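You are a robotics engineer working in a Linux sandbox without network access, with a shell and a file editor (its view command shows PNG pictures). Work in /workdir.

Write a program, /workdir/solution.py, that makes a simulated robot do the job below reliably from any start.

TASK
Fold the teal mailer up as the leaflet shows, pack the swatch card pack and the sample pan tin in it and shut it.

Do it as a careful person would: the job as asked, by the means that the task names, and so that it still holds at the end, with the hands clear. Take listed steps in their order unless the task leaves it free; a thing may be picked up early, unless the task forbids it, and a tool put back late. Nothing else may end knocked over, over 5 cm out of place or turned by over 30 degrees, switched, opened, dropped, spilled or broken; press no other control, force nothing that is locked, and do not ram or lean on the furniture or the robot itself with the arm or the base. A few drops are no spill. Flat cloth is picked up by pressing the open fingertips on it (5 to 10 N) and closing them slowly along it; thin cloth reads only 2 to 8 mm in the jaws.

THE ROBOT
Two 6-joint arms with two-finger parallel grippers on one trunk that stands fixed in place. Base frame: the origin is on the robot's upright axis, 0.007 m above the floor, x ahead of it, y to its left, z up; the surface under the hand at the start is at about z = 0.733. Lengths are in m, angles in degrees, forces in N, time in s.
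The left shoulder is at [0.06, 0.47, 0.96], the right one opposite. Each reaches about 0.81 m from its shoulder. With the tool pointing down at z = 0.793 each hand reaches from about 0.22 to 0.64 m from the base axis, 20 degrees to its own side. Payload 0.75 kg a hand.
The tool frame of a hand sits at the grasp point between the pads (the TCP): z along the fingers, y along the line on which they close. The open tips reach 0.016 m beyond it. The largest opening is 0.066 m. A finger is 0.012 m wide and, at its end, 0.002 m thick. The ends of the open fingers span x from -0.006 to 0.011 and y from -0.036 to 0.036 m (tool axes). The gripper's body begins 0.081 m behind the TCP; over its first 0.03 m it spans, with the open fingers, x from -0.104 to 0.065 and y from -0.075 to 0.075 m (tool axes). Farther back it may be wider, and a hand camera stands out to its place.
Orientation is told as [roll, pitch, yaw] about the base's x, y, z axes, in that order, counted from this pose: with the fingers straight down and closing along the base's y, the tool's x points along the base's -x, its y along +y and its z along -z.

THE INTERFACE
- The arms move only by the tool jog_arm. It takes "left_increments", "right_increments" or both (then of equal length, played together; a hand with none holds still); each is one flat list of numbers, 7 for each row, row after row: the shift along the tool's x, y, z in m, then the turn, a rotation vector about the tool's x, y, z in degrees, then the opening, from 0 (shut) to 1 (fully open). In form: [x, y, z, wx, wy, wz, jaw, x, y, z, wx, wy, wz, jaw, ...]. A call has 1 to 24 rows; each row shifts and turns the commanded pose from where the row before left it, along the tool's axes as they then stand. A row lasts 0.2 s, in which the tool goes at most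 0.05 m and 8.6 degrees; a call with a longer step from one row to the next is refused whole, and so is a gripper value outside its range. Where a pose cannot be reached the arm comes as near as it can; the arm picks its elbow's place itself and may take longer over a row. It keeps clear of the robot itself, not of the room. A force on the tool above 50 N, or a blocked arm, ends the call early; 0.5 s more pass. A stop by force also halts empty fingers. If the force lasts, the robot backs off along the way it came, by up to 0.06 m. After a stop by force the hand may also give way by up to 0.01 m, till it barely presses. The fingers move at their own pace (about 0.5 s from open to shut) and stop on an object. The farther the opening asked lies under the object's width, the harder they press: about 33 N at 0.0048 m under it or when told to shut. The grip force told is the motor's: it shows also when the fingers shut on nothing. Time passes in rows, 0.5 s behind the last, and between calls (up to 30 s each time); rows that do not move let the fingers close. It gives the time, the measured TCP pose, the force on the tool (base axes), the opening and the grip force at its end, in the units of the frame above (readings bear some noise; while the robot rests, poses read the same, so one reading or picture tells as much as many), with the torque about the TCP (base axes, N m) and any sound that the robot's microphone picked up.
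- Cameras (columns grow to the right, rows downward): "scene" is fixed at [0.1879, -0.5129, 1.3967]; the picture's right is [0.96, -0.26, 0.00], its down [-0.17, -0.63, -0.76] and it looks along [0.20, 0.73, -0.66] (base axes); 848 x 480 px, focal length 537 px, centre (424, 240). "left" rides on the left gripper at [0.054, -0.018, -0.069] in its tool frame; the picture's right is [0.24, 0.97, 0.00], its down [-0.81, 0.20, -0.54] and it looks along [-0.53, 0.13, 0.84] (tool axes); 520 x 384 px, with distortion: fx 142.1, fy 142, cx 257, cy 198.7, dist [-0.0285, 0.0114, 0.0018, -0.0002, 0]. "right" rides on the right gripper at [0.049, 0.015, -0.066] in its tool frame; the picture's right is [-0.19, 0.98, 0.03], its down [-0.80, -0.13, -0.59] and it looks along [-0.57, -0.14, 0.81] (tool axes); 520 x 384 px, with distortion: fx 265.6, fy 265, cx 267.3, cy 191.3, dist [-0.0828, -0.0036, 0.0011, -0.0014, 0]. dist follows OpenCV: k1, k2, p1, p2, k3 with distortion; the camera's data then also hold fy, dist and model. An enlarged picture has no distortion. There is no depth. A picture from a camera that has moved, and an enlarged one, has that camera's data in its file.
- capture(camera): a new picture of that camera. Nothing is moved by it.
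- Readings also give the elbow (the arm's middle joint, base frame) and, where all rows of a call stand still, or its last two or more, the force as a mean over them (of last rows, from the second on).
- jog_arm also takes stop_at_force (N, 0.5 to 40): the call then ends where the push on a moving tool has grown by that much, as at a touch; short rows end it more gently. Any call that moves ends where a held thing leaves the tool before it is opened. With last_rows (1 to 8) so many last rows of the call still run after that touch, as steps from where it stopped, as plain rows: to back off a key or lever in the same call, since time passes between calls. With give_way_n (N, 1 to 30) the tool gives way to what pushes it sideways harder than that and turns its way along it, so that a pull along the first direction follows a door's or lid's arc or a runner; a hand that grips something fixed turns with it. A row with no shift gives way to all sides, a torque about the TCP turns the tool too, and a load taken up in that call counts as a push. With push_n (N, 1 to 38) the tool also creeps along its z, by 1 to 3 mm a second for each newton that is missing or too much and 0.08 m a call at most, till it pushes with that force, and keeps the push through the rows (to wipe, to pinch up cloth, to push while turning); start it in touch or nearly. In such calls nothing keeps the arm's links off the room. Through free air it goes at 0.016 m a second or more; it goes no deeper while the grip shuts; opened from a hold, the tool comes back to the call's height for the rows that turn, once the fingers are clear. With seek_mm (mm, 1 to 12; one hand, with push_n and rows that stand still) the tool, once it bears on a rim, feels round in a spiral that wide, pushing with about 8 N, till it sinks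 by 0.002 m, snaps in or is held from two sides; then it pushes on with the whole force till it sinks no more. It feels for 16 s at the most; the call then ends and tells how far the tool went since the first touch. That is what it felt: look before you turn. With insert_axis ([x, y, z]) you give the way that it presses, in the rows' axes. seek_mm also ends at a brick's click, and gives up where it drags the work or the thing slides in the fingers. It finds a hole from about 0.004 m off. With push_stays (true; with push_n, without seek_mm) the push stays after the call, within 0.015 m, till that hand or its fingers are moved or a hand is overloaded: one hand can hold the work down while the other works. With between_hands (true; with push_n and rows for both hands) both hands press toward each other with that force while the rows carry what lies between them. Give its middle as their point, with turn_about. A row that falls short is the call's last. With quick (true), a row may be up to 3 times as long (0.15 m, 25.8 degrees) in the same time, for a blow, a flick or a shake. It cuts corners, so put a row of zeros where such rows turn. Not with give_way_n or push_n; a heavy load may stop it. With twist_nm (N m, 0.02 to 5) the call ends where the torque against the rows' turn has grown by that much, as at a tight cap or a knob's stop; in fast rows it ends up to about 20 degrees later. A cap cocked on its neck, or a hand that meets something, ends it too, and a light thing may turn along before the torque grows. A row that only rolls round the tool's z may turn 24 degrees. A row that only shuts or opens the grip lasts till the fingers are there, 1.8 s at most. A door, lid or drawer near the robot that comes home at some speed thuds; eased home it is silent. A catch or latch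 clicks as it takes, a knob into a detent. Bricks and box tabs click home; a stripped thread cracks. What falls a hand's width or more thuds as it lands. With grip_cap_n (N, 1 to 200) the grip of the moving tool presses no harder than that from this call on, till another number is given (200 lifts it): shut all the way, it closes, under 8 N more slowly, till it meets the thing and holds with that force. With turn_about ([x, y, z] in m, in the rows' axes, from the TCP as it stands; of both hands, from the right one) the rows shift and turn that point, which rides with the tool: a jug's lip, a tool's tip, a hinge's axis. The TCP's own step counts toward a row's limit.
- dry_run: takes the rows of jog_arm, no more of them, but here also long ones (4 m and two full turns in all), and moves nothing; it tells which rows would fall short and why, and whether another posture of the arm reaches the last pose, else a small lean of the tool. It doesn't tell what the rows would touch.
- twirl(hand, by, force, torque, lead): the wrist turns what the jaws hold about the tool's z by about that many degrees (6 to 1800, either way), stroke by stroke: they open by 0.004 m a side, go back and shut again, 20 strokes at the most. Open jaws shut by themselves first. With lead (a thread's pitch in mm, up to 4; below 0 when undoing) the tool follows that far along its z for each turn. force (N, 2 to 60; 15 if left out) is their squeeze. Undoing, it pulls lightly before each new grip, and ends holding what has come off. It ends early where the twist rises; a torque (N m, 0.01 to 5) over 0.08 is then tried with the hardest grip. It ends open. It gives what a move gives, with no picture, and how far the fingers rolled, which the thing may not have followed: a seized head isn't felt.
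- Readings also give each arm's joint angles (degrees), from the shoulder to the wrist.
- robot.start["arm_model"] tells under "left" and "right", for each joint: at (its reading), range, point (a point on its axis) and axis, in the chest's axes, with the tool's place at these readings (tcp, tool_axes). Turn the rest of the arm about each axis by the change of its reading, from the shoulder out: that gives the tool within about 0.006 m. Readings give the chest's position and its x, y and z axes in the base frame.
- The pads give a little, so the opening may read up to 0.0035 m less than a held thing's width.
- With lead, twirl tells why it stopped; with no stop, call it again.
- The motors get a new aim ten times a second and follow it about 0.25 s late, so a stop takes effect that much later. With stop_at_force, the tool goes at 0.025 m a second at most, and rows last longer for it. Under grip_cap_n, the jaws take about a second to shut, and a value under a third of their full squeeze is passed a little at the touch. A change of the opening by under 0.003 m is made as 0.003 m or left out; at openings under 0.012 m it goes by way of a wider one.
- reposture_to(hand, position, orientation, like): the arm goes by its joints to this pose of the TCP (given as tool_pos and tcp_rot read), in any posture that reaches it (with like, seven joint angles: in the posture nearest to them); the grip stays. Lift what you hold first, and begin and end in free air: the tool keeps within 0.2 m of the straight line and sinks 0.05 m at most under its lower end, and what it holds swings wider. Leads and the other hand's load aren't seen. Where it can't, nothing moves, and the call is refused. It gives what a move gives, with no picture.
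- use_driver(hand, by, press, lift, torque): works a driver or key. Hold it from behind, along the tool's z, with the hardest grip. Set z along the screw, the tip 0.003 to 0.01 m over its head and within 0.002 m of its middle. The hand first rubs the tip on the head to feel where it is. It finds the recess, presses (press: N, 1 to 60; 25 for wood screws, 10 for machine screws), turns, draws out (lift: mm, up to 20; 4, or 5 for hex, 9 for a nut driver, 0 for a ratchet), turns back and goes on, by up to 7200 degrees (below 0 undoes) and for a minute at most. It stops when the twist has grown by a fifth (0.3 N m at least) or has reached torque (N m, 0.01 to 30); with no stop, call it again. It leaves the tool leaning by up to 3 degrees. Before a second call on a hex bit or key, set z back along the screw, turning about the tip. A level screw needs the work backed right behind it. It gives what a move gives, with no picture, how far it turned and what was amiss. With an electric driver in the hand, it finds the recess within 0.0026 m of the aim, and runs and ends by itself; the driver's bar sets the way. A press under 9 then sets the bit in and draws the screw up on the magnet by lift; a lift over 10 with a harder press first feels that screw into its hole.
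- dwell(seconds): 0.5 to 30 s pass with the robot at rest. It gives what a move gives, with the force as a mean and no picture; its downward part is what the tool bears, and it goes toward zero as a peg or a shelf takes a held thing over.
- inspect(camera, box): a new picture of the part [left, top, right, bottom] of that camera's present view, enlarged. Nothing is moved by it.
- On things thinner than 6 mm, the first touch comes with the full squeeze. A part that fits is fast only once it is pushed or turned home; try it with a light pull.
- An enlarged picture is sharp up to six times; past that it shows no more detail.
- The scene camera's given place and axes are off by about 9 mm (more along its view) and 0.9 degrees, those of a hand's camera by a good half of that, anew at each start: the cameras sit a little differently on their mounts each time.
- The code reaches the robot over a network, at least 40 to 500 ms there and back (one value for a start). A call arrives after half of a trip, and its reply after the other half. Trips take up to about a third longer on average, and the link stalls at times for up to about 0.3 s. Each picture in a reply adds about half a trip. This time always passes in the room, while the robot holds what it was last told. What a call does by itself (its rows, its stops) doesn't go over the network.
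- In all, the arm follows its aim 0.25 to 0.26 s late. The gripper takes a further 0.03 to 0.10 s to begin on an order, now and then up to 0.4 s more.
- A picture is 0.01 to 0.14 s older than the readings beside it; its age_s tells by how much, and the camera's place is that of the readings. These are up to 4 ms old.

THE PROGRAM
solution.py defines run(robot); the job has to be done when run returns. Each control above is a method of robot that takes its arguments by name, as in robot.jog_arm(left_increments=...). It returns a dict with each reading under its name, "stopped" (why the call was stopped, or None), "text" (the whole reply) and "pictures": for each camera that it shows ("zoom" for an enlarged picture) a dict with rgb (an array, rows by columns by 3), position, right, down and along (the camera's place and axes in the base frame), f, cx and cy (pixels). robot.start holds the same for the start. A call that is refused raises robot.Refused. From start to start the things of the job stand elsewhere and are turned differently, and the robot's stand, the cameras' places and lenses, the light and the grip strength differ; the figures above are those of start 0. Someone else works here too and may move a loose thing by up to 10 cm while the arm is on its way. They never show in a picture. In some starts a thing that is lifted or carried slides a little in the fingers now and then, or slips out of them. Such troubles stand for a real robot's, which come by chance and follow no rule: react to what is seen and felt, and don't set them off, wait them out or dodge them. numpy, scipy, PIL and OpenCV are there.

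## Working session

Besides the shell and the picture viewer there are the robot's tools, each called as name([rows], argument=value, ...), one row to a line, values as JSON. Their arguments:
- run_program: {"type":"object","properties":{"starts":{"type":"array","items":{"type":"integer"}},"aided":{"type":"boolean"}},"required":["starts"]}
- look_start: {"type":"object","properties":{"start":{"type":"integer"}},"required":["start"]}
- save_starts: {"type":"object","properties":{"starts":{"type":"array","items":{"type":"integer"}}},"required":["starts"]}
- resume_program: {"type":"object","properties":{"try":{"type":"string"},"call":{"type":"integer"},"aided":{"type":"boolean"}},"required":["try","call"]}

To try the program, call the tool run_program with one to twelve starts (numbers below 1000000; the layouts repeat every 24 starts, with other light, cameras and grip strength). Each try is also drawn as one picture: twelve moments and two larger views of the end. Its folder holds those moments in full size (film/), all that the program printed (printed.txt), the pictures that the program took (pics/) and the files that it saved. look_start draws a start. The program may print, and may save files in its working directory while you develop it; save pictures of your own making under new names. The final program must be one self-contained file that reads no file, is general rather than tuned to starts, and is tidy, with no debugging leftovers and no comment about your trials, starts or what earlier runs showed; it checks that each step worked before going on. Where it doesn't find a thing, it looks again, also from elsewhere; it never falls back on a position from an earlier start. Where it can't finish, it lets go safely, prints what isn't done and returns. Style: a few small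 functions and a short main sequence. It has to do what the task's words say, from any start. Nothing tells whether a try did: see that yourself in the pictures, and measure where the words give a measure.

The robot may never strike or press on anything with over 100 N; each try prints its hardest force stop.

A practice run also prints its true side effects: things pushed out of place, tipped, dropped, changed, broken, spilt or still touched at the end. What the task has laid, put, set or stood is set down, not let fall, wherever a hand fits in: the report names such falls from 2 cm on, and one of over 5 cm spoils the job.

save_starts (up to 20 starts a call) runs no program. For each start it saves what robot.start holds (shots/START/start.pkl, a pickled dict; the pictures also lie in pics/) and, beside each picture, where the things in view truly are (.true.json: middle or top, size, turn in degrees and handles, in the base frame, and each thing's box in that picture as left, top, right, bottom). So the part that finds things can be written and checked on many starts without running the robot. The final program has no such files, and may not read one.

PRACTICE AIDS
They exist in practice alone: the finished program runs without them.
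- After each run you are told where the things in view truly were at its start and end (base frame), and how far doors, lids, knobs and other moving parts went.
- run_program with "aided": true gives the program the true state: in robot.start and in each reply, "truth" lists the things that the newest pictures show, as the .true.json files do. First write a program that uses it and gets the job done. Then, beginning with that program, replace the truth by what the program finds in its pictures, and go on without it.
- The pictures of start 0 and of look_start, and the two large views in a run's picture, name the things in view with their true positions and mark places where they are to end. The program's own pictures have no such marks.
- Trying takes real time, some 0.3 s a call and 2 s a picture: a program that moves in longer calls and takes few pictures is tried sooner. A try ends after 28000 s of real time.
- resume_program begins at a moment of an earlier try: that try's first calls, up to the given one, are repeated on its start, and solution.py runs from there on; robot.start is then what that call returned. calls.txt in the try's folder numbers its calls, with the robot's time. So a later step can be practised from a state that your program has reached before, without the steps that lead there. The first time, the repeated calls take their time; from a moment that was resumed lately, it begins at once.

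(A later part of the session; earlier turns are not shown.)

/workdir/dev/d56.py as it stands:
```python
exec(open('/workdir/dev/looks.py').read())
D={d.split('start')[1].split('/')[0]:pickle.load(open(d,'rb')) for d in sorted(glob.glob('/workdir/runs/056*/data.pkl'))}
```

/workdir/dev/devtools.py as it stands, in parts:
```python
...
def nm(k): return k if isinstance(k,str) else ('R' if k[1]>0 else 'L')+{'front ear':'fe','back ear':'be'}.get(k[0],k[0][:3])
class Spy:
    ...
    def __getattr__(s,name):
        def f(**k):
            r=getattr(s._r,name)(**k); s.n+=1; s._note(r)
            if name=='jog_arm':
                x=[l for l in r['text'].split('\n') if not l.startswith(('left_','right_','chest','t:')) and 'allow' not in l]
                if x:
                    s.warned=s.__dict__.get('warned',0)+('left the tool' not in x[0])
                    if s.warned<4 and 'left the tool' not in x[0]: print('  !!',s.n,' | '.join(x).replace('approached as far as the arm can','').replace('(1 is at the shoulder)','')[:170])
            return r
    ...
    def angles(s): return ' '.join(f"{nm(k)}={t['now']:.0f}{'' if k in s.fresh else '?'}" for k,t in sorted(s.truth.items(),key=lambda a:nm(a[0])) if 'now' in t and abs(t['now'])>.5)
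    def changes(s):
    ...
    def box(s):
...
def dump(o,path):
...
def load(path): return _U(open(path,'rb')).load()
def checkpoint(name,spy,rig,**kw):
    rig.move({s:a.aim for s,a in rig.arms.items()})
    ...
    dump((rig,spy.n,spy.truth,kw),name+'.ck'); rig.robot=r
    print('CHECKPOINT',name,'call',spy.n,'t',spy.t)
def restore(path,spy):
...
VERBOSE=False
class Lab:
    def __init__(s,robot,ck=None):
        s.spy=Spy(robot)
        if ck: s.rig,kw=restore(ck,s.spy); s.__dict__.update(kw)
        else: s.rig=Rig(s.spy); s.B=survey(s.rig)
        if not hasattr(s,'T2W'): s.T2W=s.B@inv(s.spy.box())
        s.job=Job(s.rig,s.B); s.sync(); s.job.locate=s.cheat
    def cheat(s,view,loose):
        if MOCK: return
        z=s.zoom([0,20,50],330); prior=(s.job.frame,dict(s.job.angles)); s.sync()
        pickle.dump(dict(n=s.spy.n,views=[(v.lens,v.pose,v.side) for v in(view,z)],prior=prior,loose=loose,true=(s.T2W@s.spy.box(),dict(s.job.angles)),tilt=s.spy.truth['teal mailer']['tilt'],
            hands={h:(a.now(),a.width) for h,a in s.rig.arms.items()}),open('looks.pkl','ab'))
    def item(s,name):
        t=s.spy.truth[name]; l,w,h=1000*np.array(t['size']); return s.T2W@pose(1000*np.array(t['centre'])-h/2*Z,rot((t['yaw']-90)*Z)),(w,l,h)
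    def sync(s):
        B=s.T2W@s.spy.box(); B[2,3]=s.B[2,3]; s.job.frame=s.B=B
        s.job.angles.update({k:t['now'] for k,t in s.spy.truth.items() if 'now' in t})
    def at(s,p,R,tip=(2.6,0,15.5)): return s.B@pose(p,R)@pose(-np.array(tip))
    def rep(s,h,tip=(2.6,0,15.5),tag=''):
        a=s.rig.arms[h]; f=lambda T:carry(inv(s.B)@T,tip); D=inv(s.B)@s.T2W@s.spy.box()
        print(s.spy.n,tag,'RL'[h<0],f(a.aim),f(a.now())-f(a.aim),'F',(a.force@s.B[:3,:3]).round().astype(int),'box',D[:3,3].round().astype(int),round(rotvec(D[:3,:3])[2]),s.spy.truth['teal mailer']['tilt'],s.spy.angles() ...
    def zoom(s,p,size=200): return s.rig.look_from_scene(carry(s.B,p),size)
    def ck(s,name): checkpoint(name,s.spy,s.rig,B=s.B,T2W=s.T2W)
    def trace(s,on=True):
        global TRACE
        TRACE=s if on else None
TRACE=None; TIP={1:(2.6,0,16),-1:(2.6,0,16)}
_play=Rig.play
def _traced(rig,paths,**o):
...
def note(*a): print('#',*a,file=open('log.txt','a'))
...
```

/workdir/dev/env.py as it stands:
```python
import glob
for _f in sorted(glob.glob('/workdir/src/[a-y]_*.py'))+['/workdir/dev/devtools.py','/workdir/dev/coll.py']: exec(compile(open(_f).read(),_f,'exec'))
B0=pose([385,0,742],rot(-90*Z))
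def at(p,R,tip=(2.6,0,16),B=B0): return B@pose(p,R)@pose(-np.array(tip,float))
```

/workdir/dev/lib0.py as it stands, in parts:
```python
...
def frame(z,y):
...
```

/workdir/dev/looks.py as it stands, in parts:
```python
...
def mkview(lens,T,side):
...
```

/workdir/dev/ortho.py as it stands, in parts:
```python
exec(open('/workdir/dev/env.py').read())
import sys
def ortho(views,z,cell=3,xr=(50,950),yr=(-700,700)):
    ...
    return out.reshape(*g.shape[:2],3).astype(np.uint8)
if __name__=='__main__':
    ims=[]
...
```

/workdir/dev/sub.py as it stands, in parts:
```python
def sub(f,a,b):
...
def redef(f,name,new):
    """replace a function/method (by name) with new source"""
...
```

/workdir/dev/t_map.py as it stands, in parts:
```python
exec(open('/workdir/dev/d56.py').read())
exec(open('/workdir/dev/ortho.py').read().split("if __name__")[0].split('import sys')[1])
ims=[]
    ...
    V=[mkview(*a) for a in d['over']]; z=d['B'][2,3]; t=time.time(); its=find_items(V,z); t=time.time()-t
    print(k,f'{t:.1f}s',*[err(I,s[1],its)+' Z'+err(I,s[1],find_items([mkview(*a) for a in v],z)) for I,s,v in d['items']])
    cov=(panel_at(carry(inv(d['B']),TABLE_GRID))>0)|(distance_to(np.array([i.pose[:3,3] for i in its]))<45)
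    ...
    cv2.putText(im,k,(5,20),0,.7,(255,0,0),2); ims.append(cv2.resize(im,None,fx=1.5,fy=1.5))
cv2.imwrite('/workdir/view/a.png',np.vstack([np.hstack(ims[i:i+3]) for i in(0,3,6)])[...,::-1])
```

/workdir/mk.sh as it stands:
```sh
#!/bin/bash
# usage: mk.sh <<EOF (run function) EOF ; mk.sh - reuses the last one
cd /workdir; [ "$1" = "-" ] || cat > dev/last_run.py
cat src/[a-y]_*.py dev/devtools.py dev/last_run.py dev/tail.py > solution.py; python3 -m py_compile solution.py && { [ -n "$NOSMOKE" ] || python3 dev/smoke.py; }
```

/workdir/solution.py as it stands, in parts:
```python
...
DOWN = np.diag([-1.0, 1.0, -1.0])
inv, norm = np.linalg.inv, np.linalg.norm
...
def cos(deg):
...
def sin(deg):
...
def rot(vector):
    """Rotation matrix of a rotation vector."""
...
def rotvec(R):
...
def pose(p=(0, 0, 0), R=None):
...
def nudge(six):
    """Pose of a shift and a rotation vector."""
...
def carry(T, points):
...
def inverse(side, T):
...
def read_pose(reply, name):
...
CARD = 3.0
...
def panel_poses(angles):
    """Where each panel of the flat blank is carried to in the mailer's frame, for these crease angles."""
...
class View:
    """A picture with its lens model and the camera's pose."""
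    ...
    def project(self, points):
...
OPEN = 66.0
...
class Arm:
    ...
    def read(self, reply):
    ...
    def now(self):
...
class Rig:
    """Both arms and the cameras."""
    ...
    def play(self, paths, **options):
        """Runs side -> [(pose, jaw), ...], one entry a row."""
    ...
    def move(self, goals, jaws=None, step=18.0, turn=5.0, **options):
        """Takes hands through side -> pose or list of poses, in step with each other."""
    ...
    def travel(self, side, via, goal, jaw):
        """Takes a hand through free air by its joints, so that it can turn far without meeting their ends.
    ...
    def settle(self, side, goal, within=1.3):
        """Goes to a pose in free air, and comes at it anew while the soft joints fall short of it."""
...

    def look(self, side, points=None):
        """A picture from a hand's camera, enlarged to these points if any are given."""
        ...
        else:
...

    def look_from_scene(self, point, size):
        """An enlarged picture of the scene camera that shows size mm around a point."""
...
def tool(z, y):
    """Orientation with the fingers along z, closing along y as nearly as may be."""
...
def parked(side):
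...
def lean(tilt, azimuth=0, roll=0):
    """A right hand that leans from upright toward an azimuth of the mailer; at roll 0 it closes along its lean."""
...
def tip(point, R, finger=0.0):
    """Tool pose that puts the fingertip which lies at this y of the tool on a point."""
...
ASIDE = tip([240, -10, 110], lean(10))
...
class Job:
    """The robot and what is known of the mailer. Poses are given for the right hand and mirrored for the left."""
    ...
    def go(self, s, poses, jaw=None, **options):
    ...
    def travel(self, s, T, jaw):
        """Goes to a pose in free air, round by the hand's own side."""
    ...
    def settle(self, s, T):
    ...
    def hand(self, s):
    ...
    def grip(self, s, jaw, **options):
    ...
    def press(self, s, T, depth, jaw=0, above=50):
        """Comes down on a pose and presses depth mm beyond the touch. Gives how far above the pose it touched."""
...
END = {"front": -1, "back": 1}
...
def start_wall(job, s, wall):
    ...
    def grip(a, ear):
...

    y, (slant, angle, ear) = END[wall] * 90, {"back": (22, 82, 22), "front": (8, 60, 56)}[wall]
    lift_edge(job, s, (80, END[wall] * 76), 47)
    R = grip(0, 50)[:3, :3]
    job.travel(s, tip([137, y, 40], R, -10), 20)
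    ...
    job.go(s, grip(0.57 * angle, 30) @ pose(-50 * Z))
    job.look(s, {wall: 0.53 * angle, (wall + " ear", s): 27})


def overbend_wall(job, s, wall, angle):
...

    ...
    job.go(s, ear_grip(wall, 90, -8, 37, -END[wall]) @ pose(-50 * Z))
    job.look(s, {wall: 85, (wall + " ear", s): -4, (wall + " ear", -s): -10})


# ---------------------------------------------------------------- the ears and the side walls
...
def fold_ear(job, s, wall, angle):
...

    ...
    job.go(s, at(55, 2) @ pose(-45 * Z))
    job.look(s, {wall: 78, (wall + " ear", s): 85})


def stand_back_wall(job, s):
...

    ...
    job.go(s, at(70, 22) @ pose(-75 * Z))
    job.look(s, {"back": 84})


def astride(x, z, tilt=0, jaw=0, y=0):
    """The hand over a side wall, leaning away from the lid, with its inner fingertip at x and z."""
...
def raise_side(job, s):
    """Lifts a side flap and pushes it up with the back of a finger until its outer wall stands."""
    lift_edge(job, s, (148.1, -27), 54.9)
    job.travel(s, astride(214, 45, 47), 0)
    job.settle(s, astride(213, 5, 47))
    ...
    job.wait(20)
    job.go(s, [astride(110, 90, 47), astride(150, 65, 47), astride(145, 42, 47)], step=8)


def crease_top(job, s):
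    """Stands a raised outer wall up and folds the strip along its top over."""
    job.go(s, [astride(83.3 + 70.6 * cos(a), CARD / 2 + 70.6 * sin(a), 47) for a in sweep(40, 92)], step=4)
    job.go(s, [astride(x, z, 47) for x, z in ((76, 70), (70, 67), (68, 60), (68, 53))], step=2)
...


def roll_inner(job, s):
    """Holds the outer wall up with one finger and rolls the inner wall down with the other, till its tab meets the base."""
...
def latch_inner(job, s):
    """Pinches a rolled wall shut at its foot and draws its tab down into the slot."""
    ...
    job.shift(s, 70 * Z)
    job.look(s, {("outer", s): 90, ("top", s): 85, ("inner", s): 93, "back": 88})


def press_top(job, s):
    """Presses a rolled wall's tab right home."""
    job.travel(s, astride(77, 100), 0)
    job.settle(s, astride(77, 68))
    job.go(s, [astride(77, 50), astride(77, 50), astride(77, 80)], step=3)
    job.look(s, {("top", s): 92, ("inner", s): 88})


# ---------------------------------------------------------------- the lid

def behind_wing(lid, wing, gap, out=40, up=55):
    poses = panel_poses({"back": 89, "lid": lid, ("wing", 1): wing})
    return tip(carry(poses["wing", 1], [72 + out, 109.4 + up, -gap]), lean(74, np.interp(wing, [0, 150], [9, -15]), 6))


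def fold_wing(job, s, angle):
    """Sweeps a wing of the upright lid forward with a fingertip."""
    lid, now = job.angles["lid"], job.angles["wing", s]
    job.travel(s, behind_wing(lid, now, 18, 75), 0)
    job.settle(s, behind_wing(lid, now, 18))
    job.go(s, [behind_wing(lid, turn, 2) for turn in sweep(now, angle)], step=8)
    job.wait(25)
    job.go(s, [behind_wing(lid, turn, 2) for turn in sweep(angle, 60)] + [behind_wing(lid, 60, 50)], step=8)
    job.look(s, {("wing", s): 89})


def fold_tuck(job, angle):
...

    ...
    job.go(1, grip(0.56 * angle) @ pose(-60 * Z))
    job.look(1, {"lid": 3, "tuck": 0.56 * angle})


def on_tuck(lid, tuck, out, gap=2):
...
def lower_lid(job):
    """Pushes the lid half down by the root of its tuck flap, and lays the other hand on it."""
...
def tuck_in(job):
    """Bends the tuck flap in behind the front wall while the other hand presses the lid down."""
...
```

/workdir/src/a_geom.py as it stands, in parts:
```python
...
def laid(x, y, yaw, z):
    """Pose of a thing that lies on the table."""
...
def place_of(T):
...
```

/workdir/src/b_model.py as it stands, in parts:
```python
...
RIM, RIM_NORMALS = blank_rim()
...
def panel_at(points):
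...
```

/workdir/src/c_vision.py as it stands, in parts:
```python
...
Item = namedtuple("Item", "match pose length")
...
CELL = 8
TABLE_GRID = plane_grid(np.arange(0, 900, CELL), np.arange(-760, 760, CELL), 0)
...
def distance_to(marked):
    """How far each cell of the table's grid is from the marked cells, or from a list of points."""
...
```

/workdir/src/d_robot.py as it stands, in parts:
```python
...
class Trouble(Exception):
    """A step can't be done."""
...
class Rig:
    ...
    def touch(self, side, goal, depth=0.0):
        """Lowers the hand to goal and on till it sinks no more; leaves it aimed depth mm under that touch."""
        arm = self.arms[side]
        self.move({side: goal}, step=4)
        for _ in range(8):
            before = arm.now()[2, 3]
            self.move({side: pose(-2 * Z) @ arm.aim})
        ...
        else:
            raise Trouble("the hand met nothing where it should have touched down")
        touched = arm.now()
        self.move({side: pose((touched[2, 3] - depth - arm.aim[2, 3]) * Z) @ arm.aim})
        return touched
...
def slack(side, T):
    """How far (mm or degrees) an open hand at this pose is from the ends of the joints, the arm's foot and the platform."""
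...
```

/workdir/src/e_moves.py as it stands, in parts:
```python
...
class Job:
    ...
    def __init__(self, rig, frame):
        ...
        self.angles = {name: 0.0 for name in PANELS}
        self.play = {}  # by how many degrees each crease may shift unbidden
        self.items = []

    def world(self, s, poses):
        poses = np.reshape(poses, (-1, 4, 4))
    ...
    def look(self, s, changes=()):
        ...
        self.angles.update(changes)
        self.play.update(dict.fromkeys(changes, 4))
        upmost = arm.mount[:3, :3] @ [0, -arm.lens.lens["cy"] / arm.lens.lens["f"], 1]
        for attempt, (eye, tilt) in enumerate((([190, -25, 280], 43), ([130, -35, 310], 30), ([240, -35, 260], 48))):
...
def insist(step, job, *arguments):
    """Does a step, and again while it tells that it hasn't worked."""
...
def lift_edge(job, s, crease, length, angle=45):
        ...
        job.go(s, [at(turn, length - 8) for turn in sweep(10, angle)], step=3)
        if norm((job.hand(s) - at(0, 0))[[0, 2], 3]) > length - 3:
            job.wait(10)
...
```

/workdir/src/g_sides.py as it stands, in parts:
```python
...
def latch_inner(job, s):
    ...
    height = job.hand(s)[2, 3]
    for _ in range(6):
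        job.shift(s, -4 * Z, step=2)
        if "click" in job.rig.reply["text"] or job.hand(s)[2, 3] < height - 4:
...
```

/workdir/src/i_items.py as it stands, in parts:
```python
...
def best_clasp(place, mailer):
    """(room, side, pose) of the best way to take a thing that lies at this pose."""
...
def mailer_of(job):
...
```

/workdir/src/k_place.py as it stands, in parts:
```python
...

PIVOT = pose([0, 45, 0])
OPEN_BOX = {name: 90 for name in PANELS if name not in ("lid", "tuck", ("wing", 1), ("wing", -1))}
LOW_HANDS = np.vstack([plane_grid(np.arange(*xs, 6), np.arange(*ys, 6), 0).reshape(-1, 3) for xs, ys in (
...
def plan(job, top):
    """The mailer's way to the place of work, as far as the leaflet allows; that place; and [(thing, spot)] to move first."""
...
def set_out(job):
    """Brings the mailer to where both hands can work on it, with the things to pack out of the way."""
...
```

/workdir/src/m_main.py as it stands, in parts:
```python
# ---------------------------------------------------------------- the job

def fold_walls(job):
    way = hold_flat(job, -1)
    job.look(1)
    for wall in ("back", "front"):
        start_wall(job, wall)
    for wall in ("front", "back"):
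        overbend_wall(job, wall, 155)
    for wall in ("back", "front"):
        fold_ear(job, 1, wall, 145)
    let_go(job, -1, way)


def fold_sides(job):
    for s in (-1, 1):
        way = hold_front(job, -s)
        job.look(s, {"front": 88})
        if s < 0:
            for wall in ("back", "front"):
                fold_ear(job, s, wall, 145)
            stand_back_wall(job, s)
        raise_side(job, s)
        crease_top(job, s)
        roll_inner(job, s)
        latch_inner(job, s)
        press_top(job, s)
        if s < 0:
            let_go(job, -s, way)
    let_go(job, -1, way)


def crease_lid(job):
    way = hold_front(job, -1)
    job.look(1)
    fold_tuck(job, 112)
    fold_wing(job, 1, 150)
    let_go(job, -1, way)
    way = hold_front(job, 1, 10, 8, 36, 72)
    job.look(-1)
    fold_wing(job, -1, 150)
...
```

```bash
cd /workdir && cat > /tmp/e.py <<'E'
exec(open('/workdir/dev/sub.py').read())
sub('e','''self.play = {}  #''','''self.play = {"lid": 4}  #''')
sub('f','''    lift_edge(job, s, (80, END[wall] * 76), 47)
''','''    if job.angles[wall + " ear", s] < 9:
        lift_edge(job, s, (80, END[wall] * 76), 47)
''')
sub('f','''    job.look(s, {wall: 0.53 * angle, (wall + " ear", s): 27})
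''','''    job.look(s, {wall: 0.53 * angle, (wall + " ear", s): 27})
    return job.angles[wall] > 20
''')
sub('f','''(wall + " ear", -s): -10})
''','''(wall + " ear", -s): -10})
    return job.angles[wall] > 76
''')
redef('g','hold_flat','')
redef('g','hold_front','')
redef('g','let_go','')
sub('g','''    job.look(s, {wall: 78, (wall + " ear", s): 85})
''','''    job.look(s, {wall: 78, (wall + " ear", s): 85})
    return job.angles[wall + " ear", s] > 76
''')
sub('g','''    job.look(s, {"back": 84})
''','''    job.look(s, {"back": 84})
    return job.angles["back"] > 78
''')
sub('g','''    lift_edge(job, s, (148.1, -27), 54.9)
''','''    if job.angles["inner", s] < 8:
        lift_edge(job, s, (148.1, -27), 54.9)
''')
sub('g','''    job.go(s, [astride(110, 90, 47), astride(150, 65, 47), astride(145, 42, 47)], step=8)
''','''    job.go(s, [astride(110, 90, 47), astride(150, 65, 47), astride(200, 80, 47)], step=8)
    job.look(s, {("outer", s): 50, ("inner", s): 20})
    return job.angles["outer", s] > 35
''')
sub('g','''    job.go(s, [astride(83.3 + 70.6''','''    job.travel(s, astride(190, 60, 47), 0)
    job.settle(s, astride(150, 40, 47))
    job.go(s, [astride(83.3 + 70.6''')
sub('g','''("inner", s): 93, "back": 88})
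''','''("inner", s): 93, "back": 88})
    return job.angles["outer", s] > 80
''')
redef('g','press_top','''
def press_top(job, s):
    """Presses a rolled wall's tab right home."""
    job.travel(s, astride(77, 100), 0)
    job.settle(s, astride(77, 68))
    job.go(s, [astride(77, 50), astride(77, 50), astride(77, 80)], step=3)
    job.look(s, {("outer", s): 90, ("top", s): 92, ("inner", s): 88})
    return job.angles["outer", s] > 80


def roll_side(job, s):
    """Rolls a raised side flap over the ears and latches it."""
    crease_top(job, s)
    roll_inner(job, s)
    if not (latch_inner(job, s) and press_top(job, s)):
        return False
    for name in ("outer", "top", "inner", "front ear", "back ear"):
        job.angles[name, s] = 90
        del job.play[name, s]
    job.play.update(front=1.5, back=1.5)
    return True
''')
sub('h','''    job.look(s, {("wing", s): 89})
''','''    job.look(s, {("wing", s): 89})
    return job.angles["wing", s] > 72
''')
sub('h','''"tuck": 0.56 * angle})
''','''"tuck": 0.56 * angle})
    return job.angles["tuck"] > 50
''')
sub('e','''        self.play.update(dict.fromkeys(changes, 4))
''','''        self.play = {**dict.fromkeys(changes, 4), **self.play}
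''')
sub('e','''        self.items = []
''','''        self.items = []
        self.way_out = []  # of the hand that holds it
''')
open('/workdir/src/l_holds.py','w').write('''
# ---------------------------------------------------------------- holding the mailer for the other hand

def hold_flat(job, s):
    """Holds the mailer down by a flat side panel."""
    T = tip([128, 0, CARD], lean(42, 0, 90))
    set_out(job)
    job.way_out = [pose(3 * Z) @ T, pose(50 * Z) @ T]
    job.press(s, T, 8, 60)
    job.look(-s)
    return norm((job.hand(s) - T)[:3, 3]) < 15


def hold_front(job, s, x=22, slant=38, height=42, entry=88):
    """Pinches the front wall, sets it upright, draws the mailer back if it has strayed and presses it down."""
    def at(angle, up):
        return panel_poses({"front": angle})["front"] @ tip([x, -51.5 - up, CARD / 2], tool([-sin(slant), cos(slant), 0], Z))

    job.look(s)
    out = pose(52 * (cos(entry) - cos(job.angles["front"])) * Y)
    job.way_out = [at(88, height), at(entry, height + 6), at(entry, 85)]
    job.travel(s, out @ at(entry, 85), 56)
    job.go(s, [out @ at(entry, height + 6), at(88, height)])
    job.settle(s, at(88, height))
    job.grip(s, 0)
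    job.frame = laid(*np.clip(place_of(job.frame), *WORKPLACE), job.frame[2, 3])
    job.go(s, [at(88, height), at(88, height - 6)], step=5)
    job.look(-s, {"front": 88})
    return norm((job.hand(s) - at(88, height))[:3, 3]) < 8


def let_go(job, s):
    job.go(s, job.way_out[0])
    job.grip(s, max(50, job.rig.arms[s].jaw))
    job.go(s, job.way_out[1:])
    job.travel(s, ASIDE, OPEN)


@contextmanager
def holding(hold, job, s, *arguments):
    def take_hold(job):
        return hold(job, s, *arguments) or job.rig.withdraw(s)

    insist(take_hold, job)
    yield
    let_go(job, s)

''')
sub('k','''PIVOT = pose([0, 45, 0])
''','''WORKPLACE = (368, -28, -94), (404, 28, -86)  # between these x, y and yaw both hands reach all of the mailer
PIVOT = pose([0, 45, 0])
''')
sub('d','''    def look(self, side, points=None):''','''    def withdraw(self, side):
        """Opens a hand and takes it up and away."""
        arm = self.arms[side]
        self.move({side: [arm.now()] * 3}, {side: min(arm.width + 25, OPEN)}, grip_cap_n=200)
        self.move({side: pose(20 * Z) @ arm.aim @ pose(-60 * Z)}, step=10)
        self.travel(side, parked(side), OPEN)

    def look(self, side, points=None):''')
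open('/workdir/src/m_main.py','w').write('''
# ---------------------------------------------------------------- the job

def fold_walls(job):
    with holding(hold_flat, job, 1):
        insist(start_wall, job, -1, "back")
    with holding(hold_flat, job, 1):
        insist(start_wall, job, -1, "front")
        for wall in ("front", "back"):
            insist(overbend_wall, job, -1, wall, 155)
        for wall in ("back", "front"):
            insist(fold_ear, job, -1, wall, 145)


def fold_sides(job):
    with holding(hold_front, job, -1):
        for wall in ("back", "front"):
            insist(fold_ear, job, 1, wall, 145)
        insist(stand_back_wall, job, 1)
        insist(raise_side, job, 1)
        insist(roll_side, job, 1)
    with holding(hold_front, job, 1):
        insist(raise_side, job, -1)
        insist(roll_side, job, -1)


def crease_lid(job):
    with holding(hold_front, job, -1):
        insist(fold_tuck, job, 112)
        insist(fold_wing, job, 1, 150)
    with holding(hold_front, job, 1, 10, 8, 36, 72):
        insist(fold_wing, job, -1, 150)


def shut_lid(job):
    job.travel(-1, ASIDE, 0)
    job.look(1)
    lower_lid(job)
    tuck_in(job)
    job.travel(1, ASIDE, 0)
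    job.look(-1, {"lid": 90, "tuck": 88})


STAGES = [fold_walls, fold_sides, pack, crease_lid, shut_lid]

''')
# ---- devtools
f='/workdir/dev/devtools.py'
redef(f,'Lab','''
class Lab:
    def __init__(s,robot,ck=None):
        global TRACE
        s.spy=Spy(robot); s.state=None; s.t0=time.time()
        if ck: s.rig,kw=restore(ck,s.spy); s.__dict__.update(kw)
        else: s.rig=Rig(s.spy); s.B=survey(s.rig)
        s.aided=bool(s.spy.truth)
        if not hasattr(s,'T2W'): s.T2W=s.B@inv(s.spy.box()) if s.aided else None
        s.job=Job(s.rig,s.B); s.job.__dict__.update(s.state or {}); TRACE=s
    def true(s):
        if MOCK or not s.aided: return s.job.frame,dict(s.job.angles)
        return s.T2W@s.spy.box(),{**s.job.angles,**{k:t['now'] for k,t in s.spy.truth.items() if 'now' in t}}
    def item(s,name):
        t=s.spy.truth[name]; l,w,h=1000*np.array(t['size']); return s.T2W@pose(1000*np.array(t['centre'])-h/2*Z,rot((t['yaw']-90)*Z)),(w,l,h)
    def sync(s):
        B,A=s.true(); B[2,3]=s.job.frame[2,3]; s.job.frame=B; s.job.angles=A
    def zoom(s,p=(0,20,50),size=330):
        v=View(s.spy.start['pictures']['scene']) if 'scene' in s.spy.start.get('pictures',{}) else s.rig.look_from_scene()
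        v.pose=v.told@nudge(s.rig.scene_error); P=carry(s.job.frame,[p]); uv=v.project(P)[0][0]; r=size/2*537/norm(P[0]-v.pose[:3,3])
        s.spy.inspect(camera='scene',box=[int(x) for x in(*np.maximum(uv-[r*1.33,r],0),*np.minimum(uv+[r*1.33,r],v.size))])
    def ck(s,name): checkpoint(name,s.spy,s.rig,B=s.job.frame,T2W=s.T2W,state={k:v for k,v in s.job.__dict__.items() if k!='rig'})
    def stages(s,first=None,last=None):
        names=[f.__name__ for f in STAGES]
        for f in STAGES[names.index(first) if first else 0:names.index(last)+1 if last else None]:
            s.ck(f.__name__); f(s.job)
        s.zoom()
''')
sub(f,"print('CHECKPOINT',name,'call',spy.n,'t',spy.t)","step_note('CK',name,spy.n,f't{spy.t:.0f}')")
sub(f,"""                    s.warned=s.__dict__.get('warned',0)+('left the tool' not in x[0])
                    if s.warned<4 and 'left the tool' not in x[0]: print('  !!',""","""                    if 'left the tool' not in x[0]: step_note('  !!',""")
redef(f,'_traced','''
def who(n=1):
    import traceback
    return [f'{f.name}:{f.lineno}' for f in traceback.extract_stack() if callable(globals().get(f.name)) and f.name[0]!='_' and f.name not in('who','insist','holding')][-n]
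def _traced(rig,paths,**o):
    L=TRACE
    if L: before=L.true(); hands={h:(a.aim,a.jaw) for h,a in rig.arms.items()}
    ok=None
    try: _play(rig,paths,**o)
    except Trouble as e: ok=e
    if L:
        pickle.dump((f'{L.spy.n} {who()}',paths,hands,before,L.true()),open('moves.pkl','ab'))
        B=L.job.frame; D=inv(B)@L.true()[0]; i=lambda v:' '.join(f'{x:.0f}' for x in v); out=f'{L.spy.n}'
        w=who().split(':')[0]
        if w!=L.__dict__.get('last'): out+=' ['+w+']'; L.last=w
        for h in paths:
            a=rig.arms[h]; f=lambda T:carry(inv(B)@T,TIP[h])
            out+=f" {'RL'[h<0]}({i(f(a.aim))}) e({i(f(a.now())-f(a.aim))}) F({i(a.force@B[:3,:3])}) w{a.width:.0f}"
        if L.aided: out+=f" box({i(D[:3,3])} y{rotvec(D[:3,:3])[2]:.0f} t{L.spy.truth['teal mailer']['tilt']}) "+L.spy.changes()
        print(re.sub(r'-0([ )])',r'0\\1',out),*re.findall(r'heard: \\w+',rig.reply['text']),file=open('log.txt','a'))
    if ok: raise ok
_fit=fit_mailer
def fit_mailer(view,frame,angles,doubts):
    L=TRACE
    if MOCK: return frame,angles,1
    F,A,q=_fit(view,frame,angles,doubts)
    if L:
        B,T=L.true(); D=place_of(inv(B)@F)
        pickle.dump(dict(n=L.spy.n,views=[(view.lens,view.pose,view.side)],prior=(frame,dict(angles)),loose=doubts,true=(B,T),hands={h:(a.now(),a.width) for h,a in L.rig.arms.items()}),open('looks.pkl','ab'))
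        old=L.__dict__.setdefault('told',{}); out=[]
        for k in A:
            if abs(T[k]-old.get(k,0))>2.5 or abs(A[k]-T[k])>4 and k in doubts: out.append(f'{nm(k)}={T[k]:.0f}'+f'({A[k]-T[k]:+.0f})'*int(abs(A[k]-T[k])>2.5)); old[k]=T[k]
        step_note(L.spy.n,who(2).split(':')[0],'RL'[view.side<0],f'q{100*q:.0f}',*(['d',D.round().astype(int)] if abs(D).max()>1.5 else []),*out)
    return F,A,q
_ov=Rig.overview
def _overview(rig,table,sides,offset):
    V=_ov(rig,table,sides,offset); L=TRACE
    if L and not MOCK:
        pickle.dump(dict(n=L.spy.n,views=[(v.lens,v.pose,v.side) for v in V],frame=L.job.frame,angles=dict(L.job.angles),true=L.true(),items=[L.item(n) for n in('swatch card pack','sample pan tin') if n in L.spy.truth]),open('over.pkl','ab'))
    return V
Rig.overview=_overview
_lr=Job.look_round
def _look_round(job,*a,**k):
    V=_lr(job,*a,**k); L=TRACE; i=lambda T:place_of(T).round().astype(int)
    if L: step_note(L.spy.n,who(2).split(':')[0],'round',i(job.frame),'err',i(inv(L.true()[0])@job.frame),*[f'{i(t.pose)}{100*t.match:.0f}' for t in job.items])
    return V
Job.look_round=_look_round
def step_note(*a):
    t=re.sub(r'\\[ ','[',re.sub(' +',' ',' '.join(map(str,a)))); print(t,file=open('steps.txt','a')); note(t)
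''')
E
python3 /tmp/e.py
cat > dev/smoke.py <<'E'
# kinematic stand-in for the robot: catches typos, over-long rows and joint limits before a real try
import io,contextlib,sys,traceback
exec(compile(open('solution.py').read(),'solution.py','exec'))
class Mock:
    class Refused(Exception): pass
    def __init__(s):
        s.start=pickle.load(open('/workdir/shots/23/start.pkl','rb')); s.start['truth']=json.load(open('/workdir/shots/23/pics/000_scene.true.json'))['things']
        s.T={h:read_pose(s.start,h) for h in('left','right')}; s.w={h:.066 for h in s.T}; s.warn={}; s.n=0; s.cap=200
    def mock(s,rig):
        s.T={a.name:a.command for a in rig.arms.values()}
    def jog_arm(s,**k):
        r=dict(s.start); r['truth']=None; s.n+=1; s.cap=k.get('grip_cap_n',s.cap); w=who().split(':')[0]
        for h,sd in(('left',-1),('right',1)):
            for row in np.reshape(k.get(h+'_increments',[]),(-1,7)):
                assert norm(row[:3])<=.05 and norm(row[3:6])<=8.6,(s.n,h,row)
                s.T[h]=s.T[h]@nudge(np.r_[row[:3]*1000,row[3:6]]); s.w[h]=.001 if w=='drag' else max(row[6]*.066,.045*(s.cap==14))
                q=inverse(sd,s.T[h])
                if q[1]>69 or q[2]<14 or abs(q[3])>172 or not 8<q[4]<124 or abs(q[5])>173: s.warn[who(),h[0]]=q.round()
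            r[h+'_tool_pos']=s.T[h][:3,3]/1000; r[h+'_tcp_rot']=Rotation.from_matrix(s.T[h][:3,:3]@DOWN).as_euler('xyz',degrees=True); r[h+'_gripper_width']=s.w[h]
        return r
    def dwell(s,**k): return s.jog_arm()
    def dry_run(s,**k): return {'text':'every row is in reach'}
    def capture(s,camera): return {'pictures':s.start['pictures']}
    def inspect(s,camera,box): return {'pictures':{'zoom':s.start['pictures'][camera]}}
os.makedirs('/tmp/smoke',exist_ok=True); os.chdir('/tmp/smoke'); os.system('rm -f *; cp /workdir/solution.py .'); m=Mock()
Rig.touch=lambda s,side,goal,depth=0:(s.move({side:goal}),goal)[1]
MOCK=True; Rig.settle=lambda s,side,goal,within=0:s.move({side:goal})
_le=lift_edge
def lift_edge(*a,**k):
    h=Job.hand; Job.hand=lambda j,s:pose(20*X)@h(j,s); _le(*a,**k); Job.hand=h
_restore=restore
def restore(path,spy):
    spy.truth={}; return _restore(path,spy)
def survey(rig): return laid(385,0,-90,731)
WORLD=[Item(.8,laid(420,-330,10,731),75),Item(.8,laid(450,380,30,731),70)]; HELD=[0]
def search_mailer(*a): return TRACE.job.frame
def find_items(*a): return list(WORLD)
def fit_item(v,g,t):
    HELD[0]=min((0,1),key=lambda k:norm(place_of(WORLD[k].pose)[:2]-g[0][:2])); return WORLD[HELD[0]]
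def table_top(v,t,c): return (TABLE_GRID[...,0]>200)&(TABLE_GRID[...,0]<700)&(abs(TABLE_GRID[...,1])<600)
_sd=set_down
def set_down(job,s,T,*a): _sd(job,s,T,*a); WORLD[HELD[0]]=WORLD[HELD[0]]._replace(pose=T@inv(CLASP))
try:
    with contextlib.redirect_stdout(io.StringIO()): run(m)
    print('smoke ok',m.n,*[f'\n  {k} {v}' for k,v in list(m.warn.items())[:8]])
except Exception: print(traceback.format_exc()[-1200:])
E
cat > dev/tail.py <<'E'

_run=run
def run(robot):
    try: _run(robot); step_note('END',TRACE.spy.n,f't{TRACE.spy.t:.0f} real{time.time()-TRACE.t0:.0f}')
    except Exception as e:
        import traceback; step_note('TROUBLE',type(e).__name__,str(e)[:90],*[f'{f.name}:{f.lineno}' for f in traceback.extract_tb(e.__traceback__)[2:9]])
        if MOCK: raise
        if TRACE: TRACE.zoom()
E
./mk.sh <<'E'
def run(robot):
    L=Lab(robot); L.stages()
E
```

```text
solution.py", line 901, in insist
    if not any(step(job, *arguments) for _ in range(3)):
           ~~~^^^^^^^^^^^^^^^^^^^^^^^^^^^^^^^^^^^^^^^^^
  File "solution.py", line 901, in <genexpr>
    if not any(step(job, *arguments) for _ in range(3)):
               ~~~~^^^^^^^^^^^^^^^^^
  File "solution.py", line 1417, in take_hold
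    return hold(job, s, *arguments) or job.rig.withdraw(s)
           ~~~~^^^^^^^^^^^^^^^^^^^^
  File "solution.py", line 1382, in hold_flat
    set_out(job)
    ~~~~~~~^^^^^
  File "solution.py", line 1366, in set_out
    path, work, moves = plan(job, table_top(views, job.frame[2, 3], covered))
                        ~~~~^^^^^^^^^^^^^^^^^^^^^^^^^^^^^^^^^^^^^^^^^^^^^^^^^
  File "solution.py", line 1320, in plan
    work = laid(385 if inland[cells(np.array([330, y]))] > 45 else 398, y, -90, job.frame[2, 3])
                              ~~~~~^^^^^^^^^^^^^^^^^^^^
  File "solution.py", line 488, in cells
    return tuple(np.clip((points - TABLE_GRID[0, 0])[..., :2] / CELL + 0.5, 0, np.array(TABLE_GRID.shape[:2]) - 1).astype(int).T)
                          ~~~~~~~^~~~~~~~~~~~~~~~~~
ValueError: operands could not be broadcast together with shapes (2,) (3,) 
```

```bash
cd /workdir && cat > /tmp/e.py <<'E'
exec(open('/workdir/dev/sub.py').read())
sub('c','(points - TABLE_GRID[0, 0])[..., :2] / CELL','(points[..., :2] - TABLE_GRID[0, 0, :2]) / CELL')
E
python3 /tmp/e.py; time ./mk.sh - ; python3 dev/audit.py s | head -60
```

```text
smoke ok 477
113 start_wall:947 L d405/table=3
115 start_wall:949 L d405/table=5 d405/Linn=7
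127 overbend_wall:965 L f+/Lfe=-5
128 overbend_wall:966 L rail/Linn=2 rail/table=5
145 overbend_wall:965 L f-/Lbe=-5
146 overbend_wall:966 L rail/Linn=2 rail/table=5
150 overbend_wall:969 L f-/Lbe=-3
159 fold_ear:988 L cam/Lfe=5 d405/Lwin=7
189 hold_front:1400 L f+/front=-4
216 stand_back_wall:1002 R joint/q1=3 rail/Rwin=5
217 stand_back_wall:1003 R f-/Rwin=-11 rail/Rwin=-1 cam/Rwin=3
218 stand_back_wall:1004 R joint/q1=3
245 crease_top:1031 R f-/Rinn=-9 f+/Rinn=-8
246 crease_top:1032 R f-/Rinn=-9 cam/Rinn=-3 rail/Rinn=-1
248 crease_top:1034 R f-/Rinn=-9 f+/Rinn=-4 cam/Rinn=1
250 roll_inner:1046 R f-/Rinn=-7 f+/Rinn=-5 f-/Rtop=-4
252 roll_inner:1047 R f-/Rinn=-12 rail/Rinn=-8 d405/tuck=3
253 roll_inner:1048 R f-/Rfe=-5 rail/Rinn=-9
254 latch_inner:1054 R rail/Rinn=-12
256 latch_inner:1056 R f-/Rfe=-4 rail/Rinn=-13
261 latch_inner:1066 R rail/Rinn=-13
273 let_go:1408 L f+/front=-4
285 hold_front:1400 R f-/front=-4
326 crease_top:1031 L f+/Linn=-10 f-/Linn=-8
327 crease_top:1032 L f+/Linn=-7 cam/Linn=-3 rail/Linn=-1
329 crease_top:1034 L f+/Linn=-9 f-/Linn=-4 cam/Linn=1
331 roll_inner:1046 L f+/Linn=-9 f-/Linn=-5 f+/Ltop=-4
333 roll_inner:1047 L f+/Linn=-12 rail/Linn=-8 d405/tuck=-4
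334 roll_inner:1048 L f+/Lfe=-5 rail/Linn=-9
335 latch_inner:1054 L f-/front=-3 rail/Linn=-12
337 latch_inner:1056 L f+/Lfe=-4 f-/front=-3 rail/Linn=-13
340 latch_inner:1062 L f-/front=-5 f+/Lfe=-4 rail/Linn=-14
341 latch_inner:1065 L f+/Lfe=-4 f-/front=-3 rail/Linn=-13
342 latch_inner:1066 L f-/front=-3 rail/Linn=-13
468 fold_tuck:1123 R f+/tuck=-6
487 let_go:1410 L rail/tuck=-0
502 crease_lid:1453 R rail/tuck=-10
504 crease_lid:1453 R f+/tuck=-10
540 lower_lid:1146 R f-/tuck=-6 f+/tuck=-5
541 lower_lid:1147 L f+/tuck=-12 f-/tuck=-10 f+/Lwin=-7
542 lower_lid:1148 L f-/tuck=-11 rail/tuck=-8 cam/tuck=2
543 lower_lid:1149 L f-/tuck=-6 f+/Lwin=-4 rail/tuck=-15
547 tuck_in:1159 L f+/Lwin=-5 rail/tuck=-15 body/tuck=-8
548 tuck_in:1159 L f+/Lwin=-6 rail/tuck=-15 body/tuck=-13
549 tuck_in:1159 L f+/Lwin=-5 body/tuck=-17 rail/tuck=-16
551 tuck_in:1161 L f+/Lwin=-6 body/Lwin=-20 body/tuck=-17
553 tuck_in:1163 L f-/tuck=-9 rail/tuck=-11 body/tuck=1
real	0m7.435s
user	0m7.459s
sys	0m0.134s
```

```bash
cd /workdir && sed -n '1410p;1453p' solution.py; grep -n -E "^(48[4-9]|49[0-9]|50[0-9]) " /tmp/smoke/log.txt | cut -c1-110
```

```text
    job.go(s, job.way_out[1:])
    with holding(hold_front, job, 1, 10, 8, 36, 72):
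312:485 [let_go] L(-22 -53 43) e(1 2 16) F(0 0 0) w0 box(0 0 0 y0 t0) 
313:486 L(-22 -53 43) e(1 2 16) F(0 0 0) w50 box(0 0 0 y0 t0) 
314:487 L(-22 -54 86) e(2 -1 16) F(0 0 0) w50 box(0 0 0 y0 t0) 
315:489 L(-240 -10 110) e(-3 -1 9) F(0 0 0) w66 box(0 0 0 y0 t0) 
316:490 [hold_front] R(132 22 217) e(0 0 2) F(1 1 0) w66 box(0 0 0 y0 t0) 
317:494 R(10 -64 82) e(-3 -5 -4) F(1 1 0) w56 box(0 0 0 y0 t0) 
318:495 R(10 -53 37) e(2 -1 -2) F(1 1 0) w56 box(0 0 0 y0 t0) 
319:496 R(10 -53 37) e(2 -1 -2) F(1 1 0) w56 box(0 0 0 y0 t0) 
320:497 R(10 -53 37) e(2 -1 -2) F(1 1 0) w0 box(0 0 0 y0 t0) 
321:498 R(10 -53 31) e(2 0 -3) F(1 1 0) w0 box(0 0 0 y0 t0) 
322:499 L(-128 11 214) e(1 3 -6) F(0 0 0) w66 box(0 0 0 y0 t0) 
323:501 [crease_lid] R(12 -53 29) e(6 -3 -7) F(1 1 0) w25 box(0 0 0 y0 t0) 
324:502 R(20 -55 108) e(-2 3 20) F(1 1 0) w25 box(0 0 0 y0 t0) 
325:504 R(400 -88 263) e(4 -3 5) F(1 1 0) w66 box(0 0 0 y0 t0) 
326:506 [hold_front] R(132 22 217) e(-1 4 -3) F(1 1 0) w66 box(0 0 0 y0 t0) 
```

```bash
cd /workdir && cat > /tmp/e.py <<'E'
exec(open('/workdir/dev/sub.py').read())
sub('l','job.rig.withdraw(s)','let_go(job, s)')
sub('l','at(entry, height + 6), at(entry, 85)]','at(entry, height + 6), at(entry, 77)]')
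E
python3 /tmp/e.py; cat > dev/t_plan.py <<'E'
exec(open('/workdir/dev/d56.py').read())
exec(open('/workdir/dev/ortho.py').read().split("if __name__")[0].split('import sys')[1])
ims=[]
for k,d in D.items():
    V=[mkview(*a) for a in d['over']]; z=d['B'][2,3]; job=Job(None,d['B']); t=time.time()
    sh=range(-120,121,30); F=search_mailer(V,{},place_of(d['B'])+[40,-50,10]+list(product(sh,sh,range(-45,46,15))),z); t1=time.time()-t
    its=job.items=find_items(V,z)
    cov=(panel_at(carry(inv(d['B']),TABLE_GRID))>0)|(distance_to(np.array([i.pose[:3,3] for i in its]))<40)
    top=table_top(V,z,cov); im=ortho(V,z,3,(100,800),(-760,760)); px=lambda p:(int((760-p[1])/3),int((800-p[0])/3))
    for p in TABLE_GRID[top&(distance_to(~top)<9)]: cv2.circle(im,px(p),1,(0,0,255),-1)
    t=time.time(); path,work,moves=plan(job,top); t=time.time()-t
    for T in path[::2]:
        for p in carry(T,RIM[::6]): cv2.circle(im,px(p),0,(255,255,0),-1)
    for p in carry(path[-1],RIM): cv2.circle(im,px(p),1,(255,0,255),-1)
    for it,sp in moves: cv2.arrowedLine(im,px(it.pose[:2,3]),px(sp),(255,0,0),2)
    out=[]; P=list(path)
    for n in range(6):
        if len(P)<2: break
        st=lambda s,T:list(takewhile(lambda f:slack(s,f@T)>0,P))
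        s,T=max([(s,tip([76.75*x,0,0],tool(-Z,e*X))) for s,x,e in product((1,-1),repeat=3)],key=lambda a:len(st(*a))); m=len(st(s,T)); out.append(('RL'[s<0],m)); P=P[max(m-1,0):]
    print(k,f'{t1:.1f}s',place_of(inv(d['B'])@F).round(),f'{t:.1f}s',len(path),place_of(path[-1]),place_of(work),out,[(round(best_clasp(it.pose,mailer_of(job))[0]),sp[:2]) for it,sp in moves])
    cv2.putText(im,k,(5,20),0,.7,(255,0,0),2); ims.append(im)
cv2.imwrite('/workdir/view/a.png',np.vstack([np.hstack(ims[i:i+3]) for i in(0,3,6)])[...,::-1])
E
python3 dev/t_plan.py
```

```text
0 1.6s [-2.  0.  0.] 0.6s 36 [345.  20. -90.] [385.  20. -90.] [('L', 36)] [(30, array([472., 360.]))]
1 1.3s [-1. -2.  0.] 0.5s 57 [385. -20. -90.] [385. -20. -90.] [('L', 38), ('R', 20)] [(31, array([ 296., -312.])), (31, array([352., 392.]))]
13 1.5s [-1.  1. -0.] 0.5s 56 [385. -20. -90.] [385. -20. -90.] [('L', 38), ('R', 19)] [(34, array([ 472., -320.])), (25, array([472., 320.]))]
17 1.5s [1. 0. 0.] 0.7s 32 [385. -20. -90.] [385. -20. -90.] [('R', 25), ('R', 8)] [(26, array([472., 320.]))]
18 1.4s [-1.  1.  0.] 0.4s 12 [340. -15. -90.] [385. -15. -90.] [('R', 12)] [(33, array([ 472., -248.]))]
2 1.5s [-2.  0. -0.] 1.4s 42 [385. -15. -90.] [385. -15. -90.] [('R', 42)] []
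20 1.6s [0. 2. 0.] 0.3s 10 [385.  15. -90.] [385.  15. -90.] [('R', 10)] [(29, array([ 472., -224.])), (32, array([296., 352.]))]
5 1.6s [ 0.  2. -0.] 0.6s 42 [365.  20. -90.] [385.  20. -90.] [('L', 42)] [(25, array([ 472., -208.]))]
66 1.6s [-1.  2. -0.] 0.4s 12 [340. -15. -90.] [385. -15. -90.] [('R', 12)] [(33, array([ 472., -248.]))]
```

View /workdir/view/a.png

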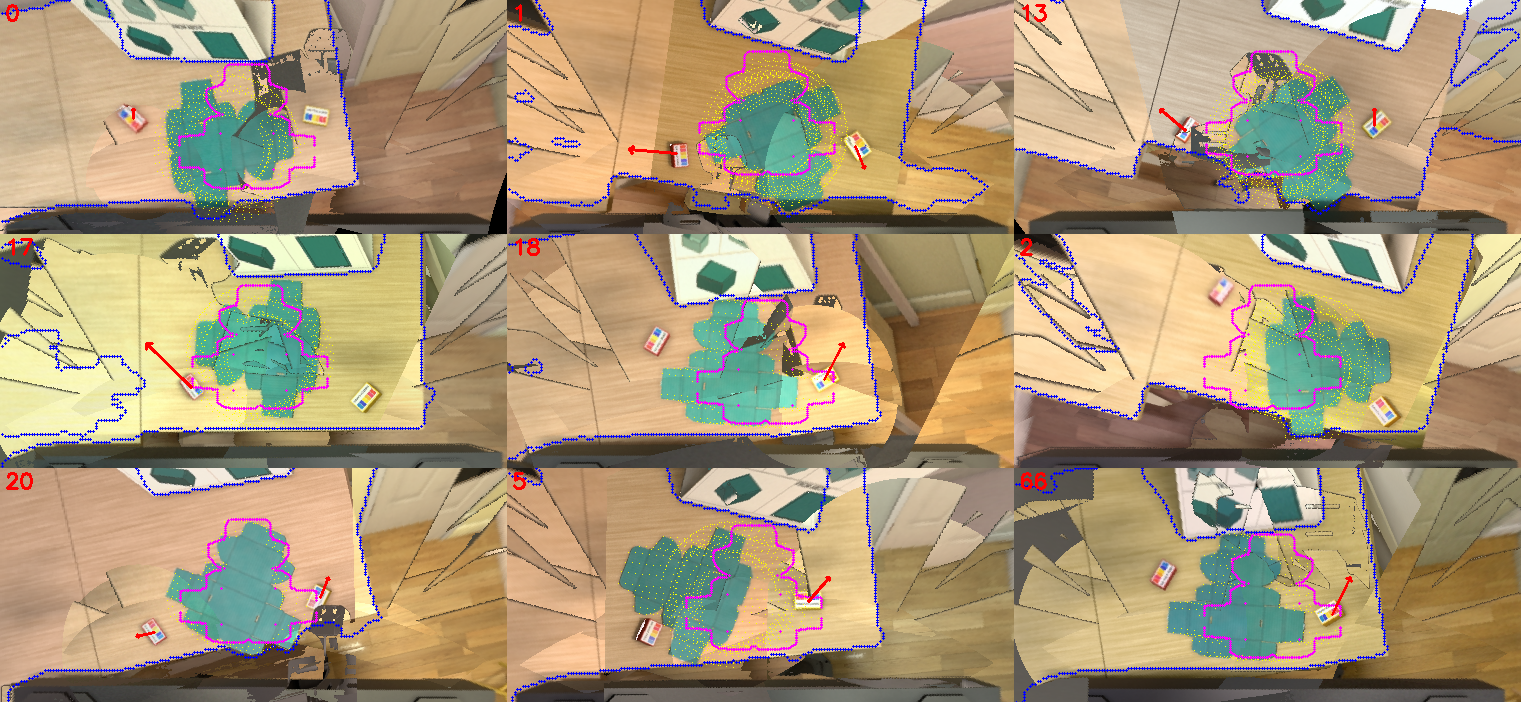

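```bash
cd /workdir && cat > /tmp/e.py <<'E'
exec(open('/workdir/dev/sub.py').read())
sub('d','''        for _ in range(8):
            before''','''        for _ in range(6):
            before''')
sub('d','''        else:
            raise Trouble("the hand met nothing where it should have touched down")
''','')
sub('d','and on till it sinks no more;','and up to 12 mm on, till it sinks no more;')
sub('e','if norm((job.hand(s) - at(0, 0))[[0, 2], 3]) > length - 3:','if floor < -7 or norm((job.hand(s) - at(0, 0))[[0, 2], 3]) > length - 3:')
E
python3 /tmp/e.py
cat > st <<'E'
#!/bin/bash
n=${1:-$(ls /workdir/runs | tail -1 | cut -c1-3)}
for d in /workdir/runs/${n}*; do echo "== $(basename $d)"; cat $d/steps.txt; done
E
chmod +x st; ./mk.sh <<'E'
def run(robot):
    L=Lab(robot,'056_start1/cal'); set_out(L.job); L.ck('placed')
E
```

```text
smoke ok 65
```

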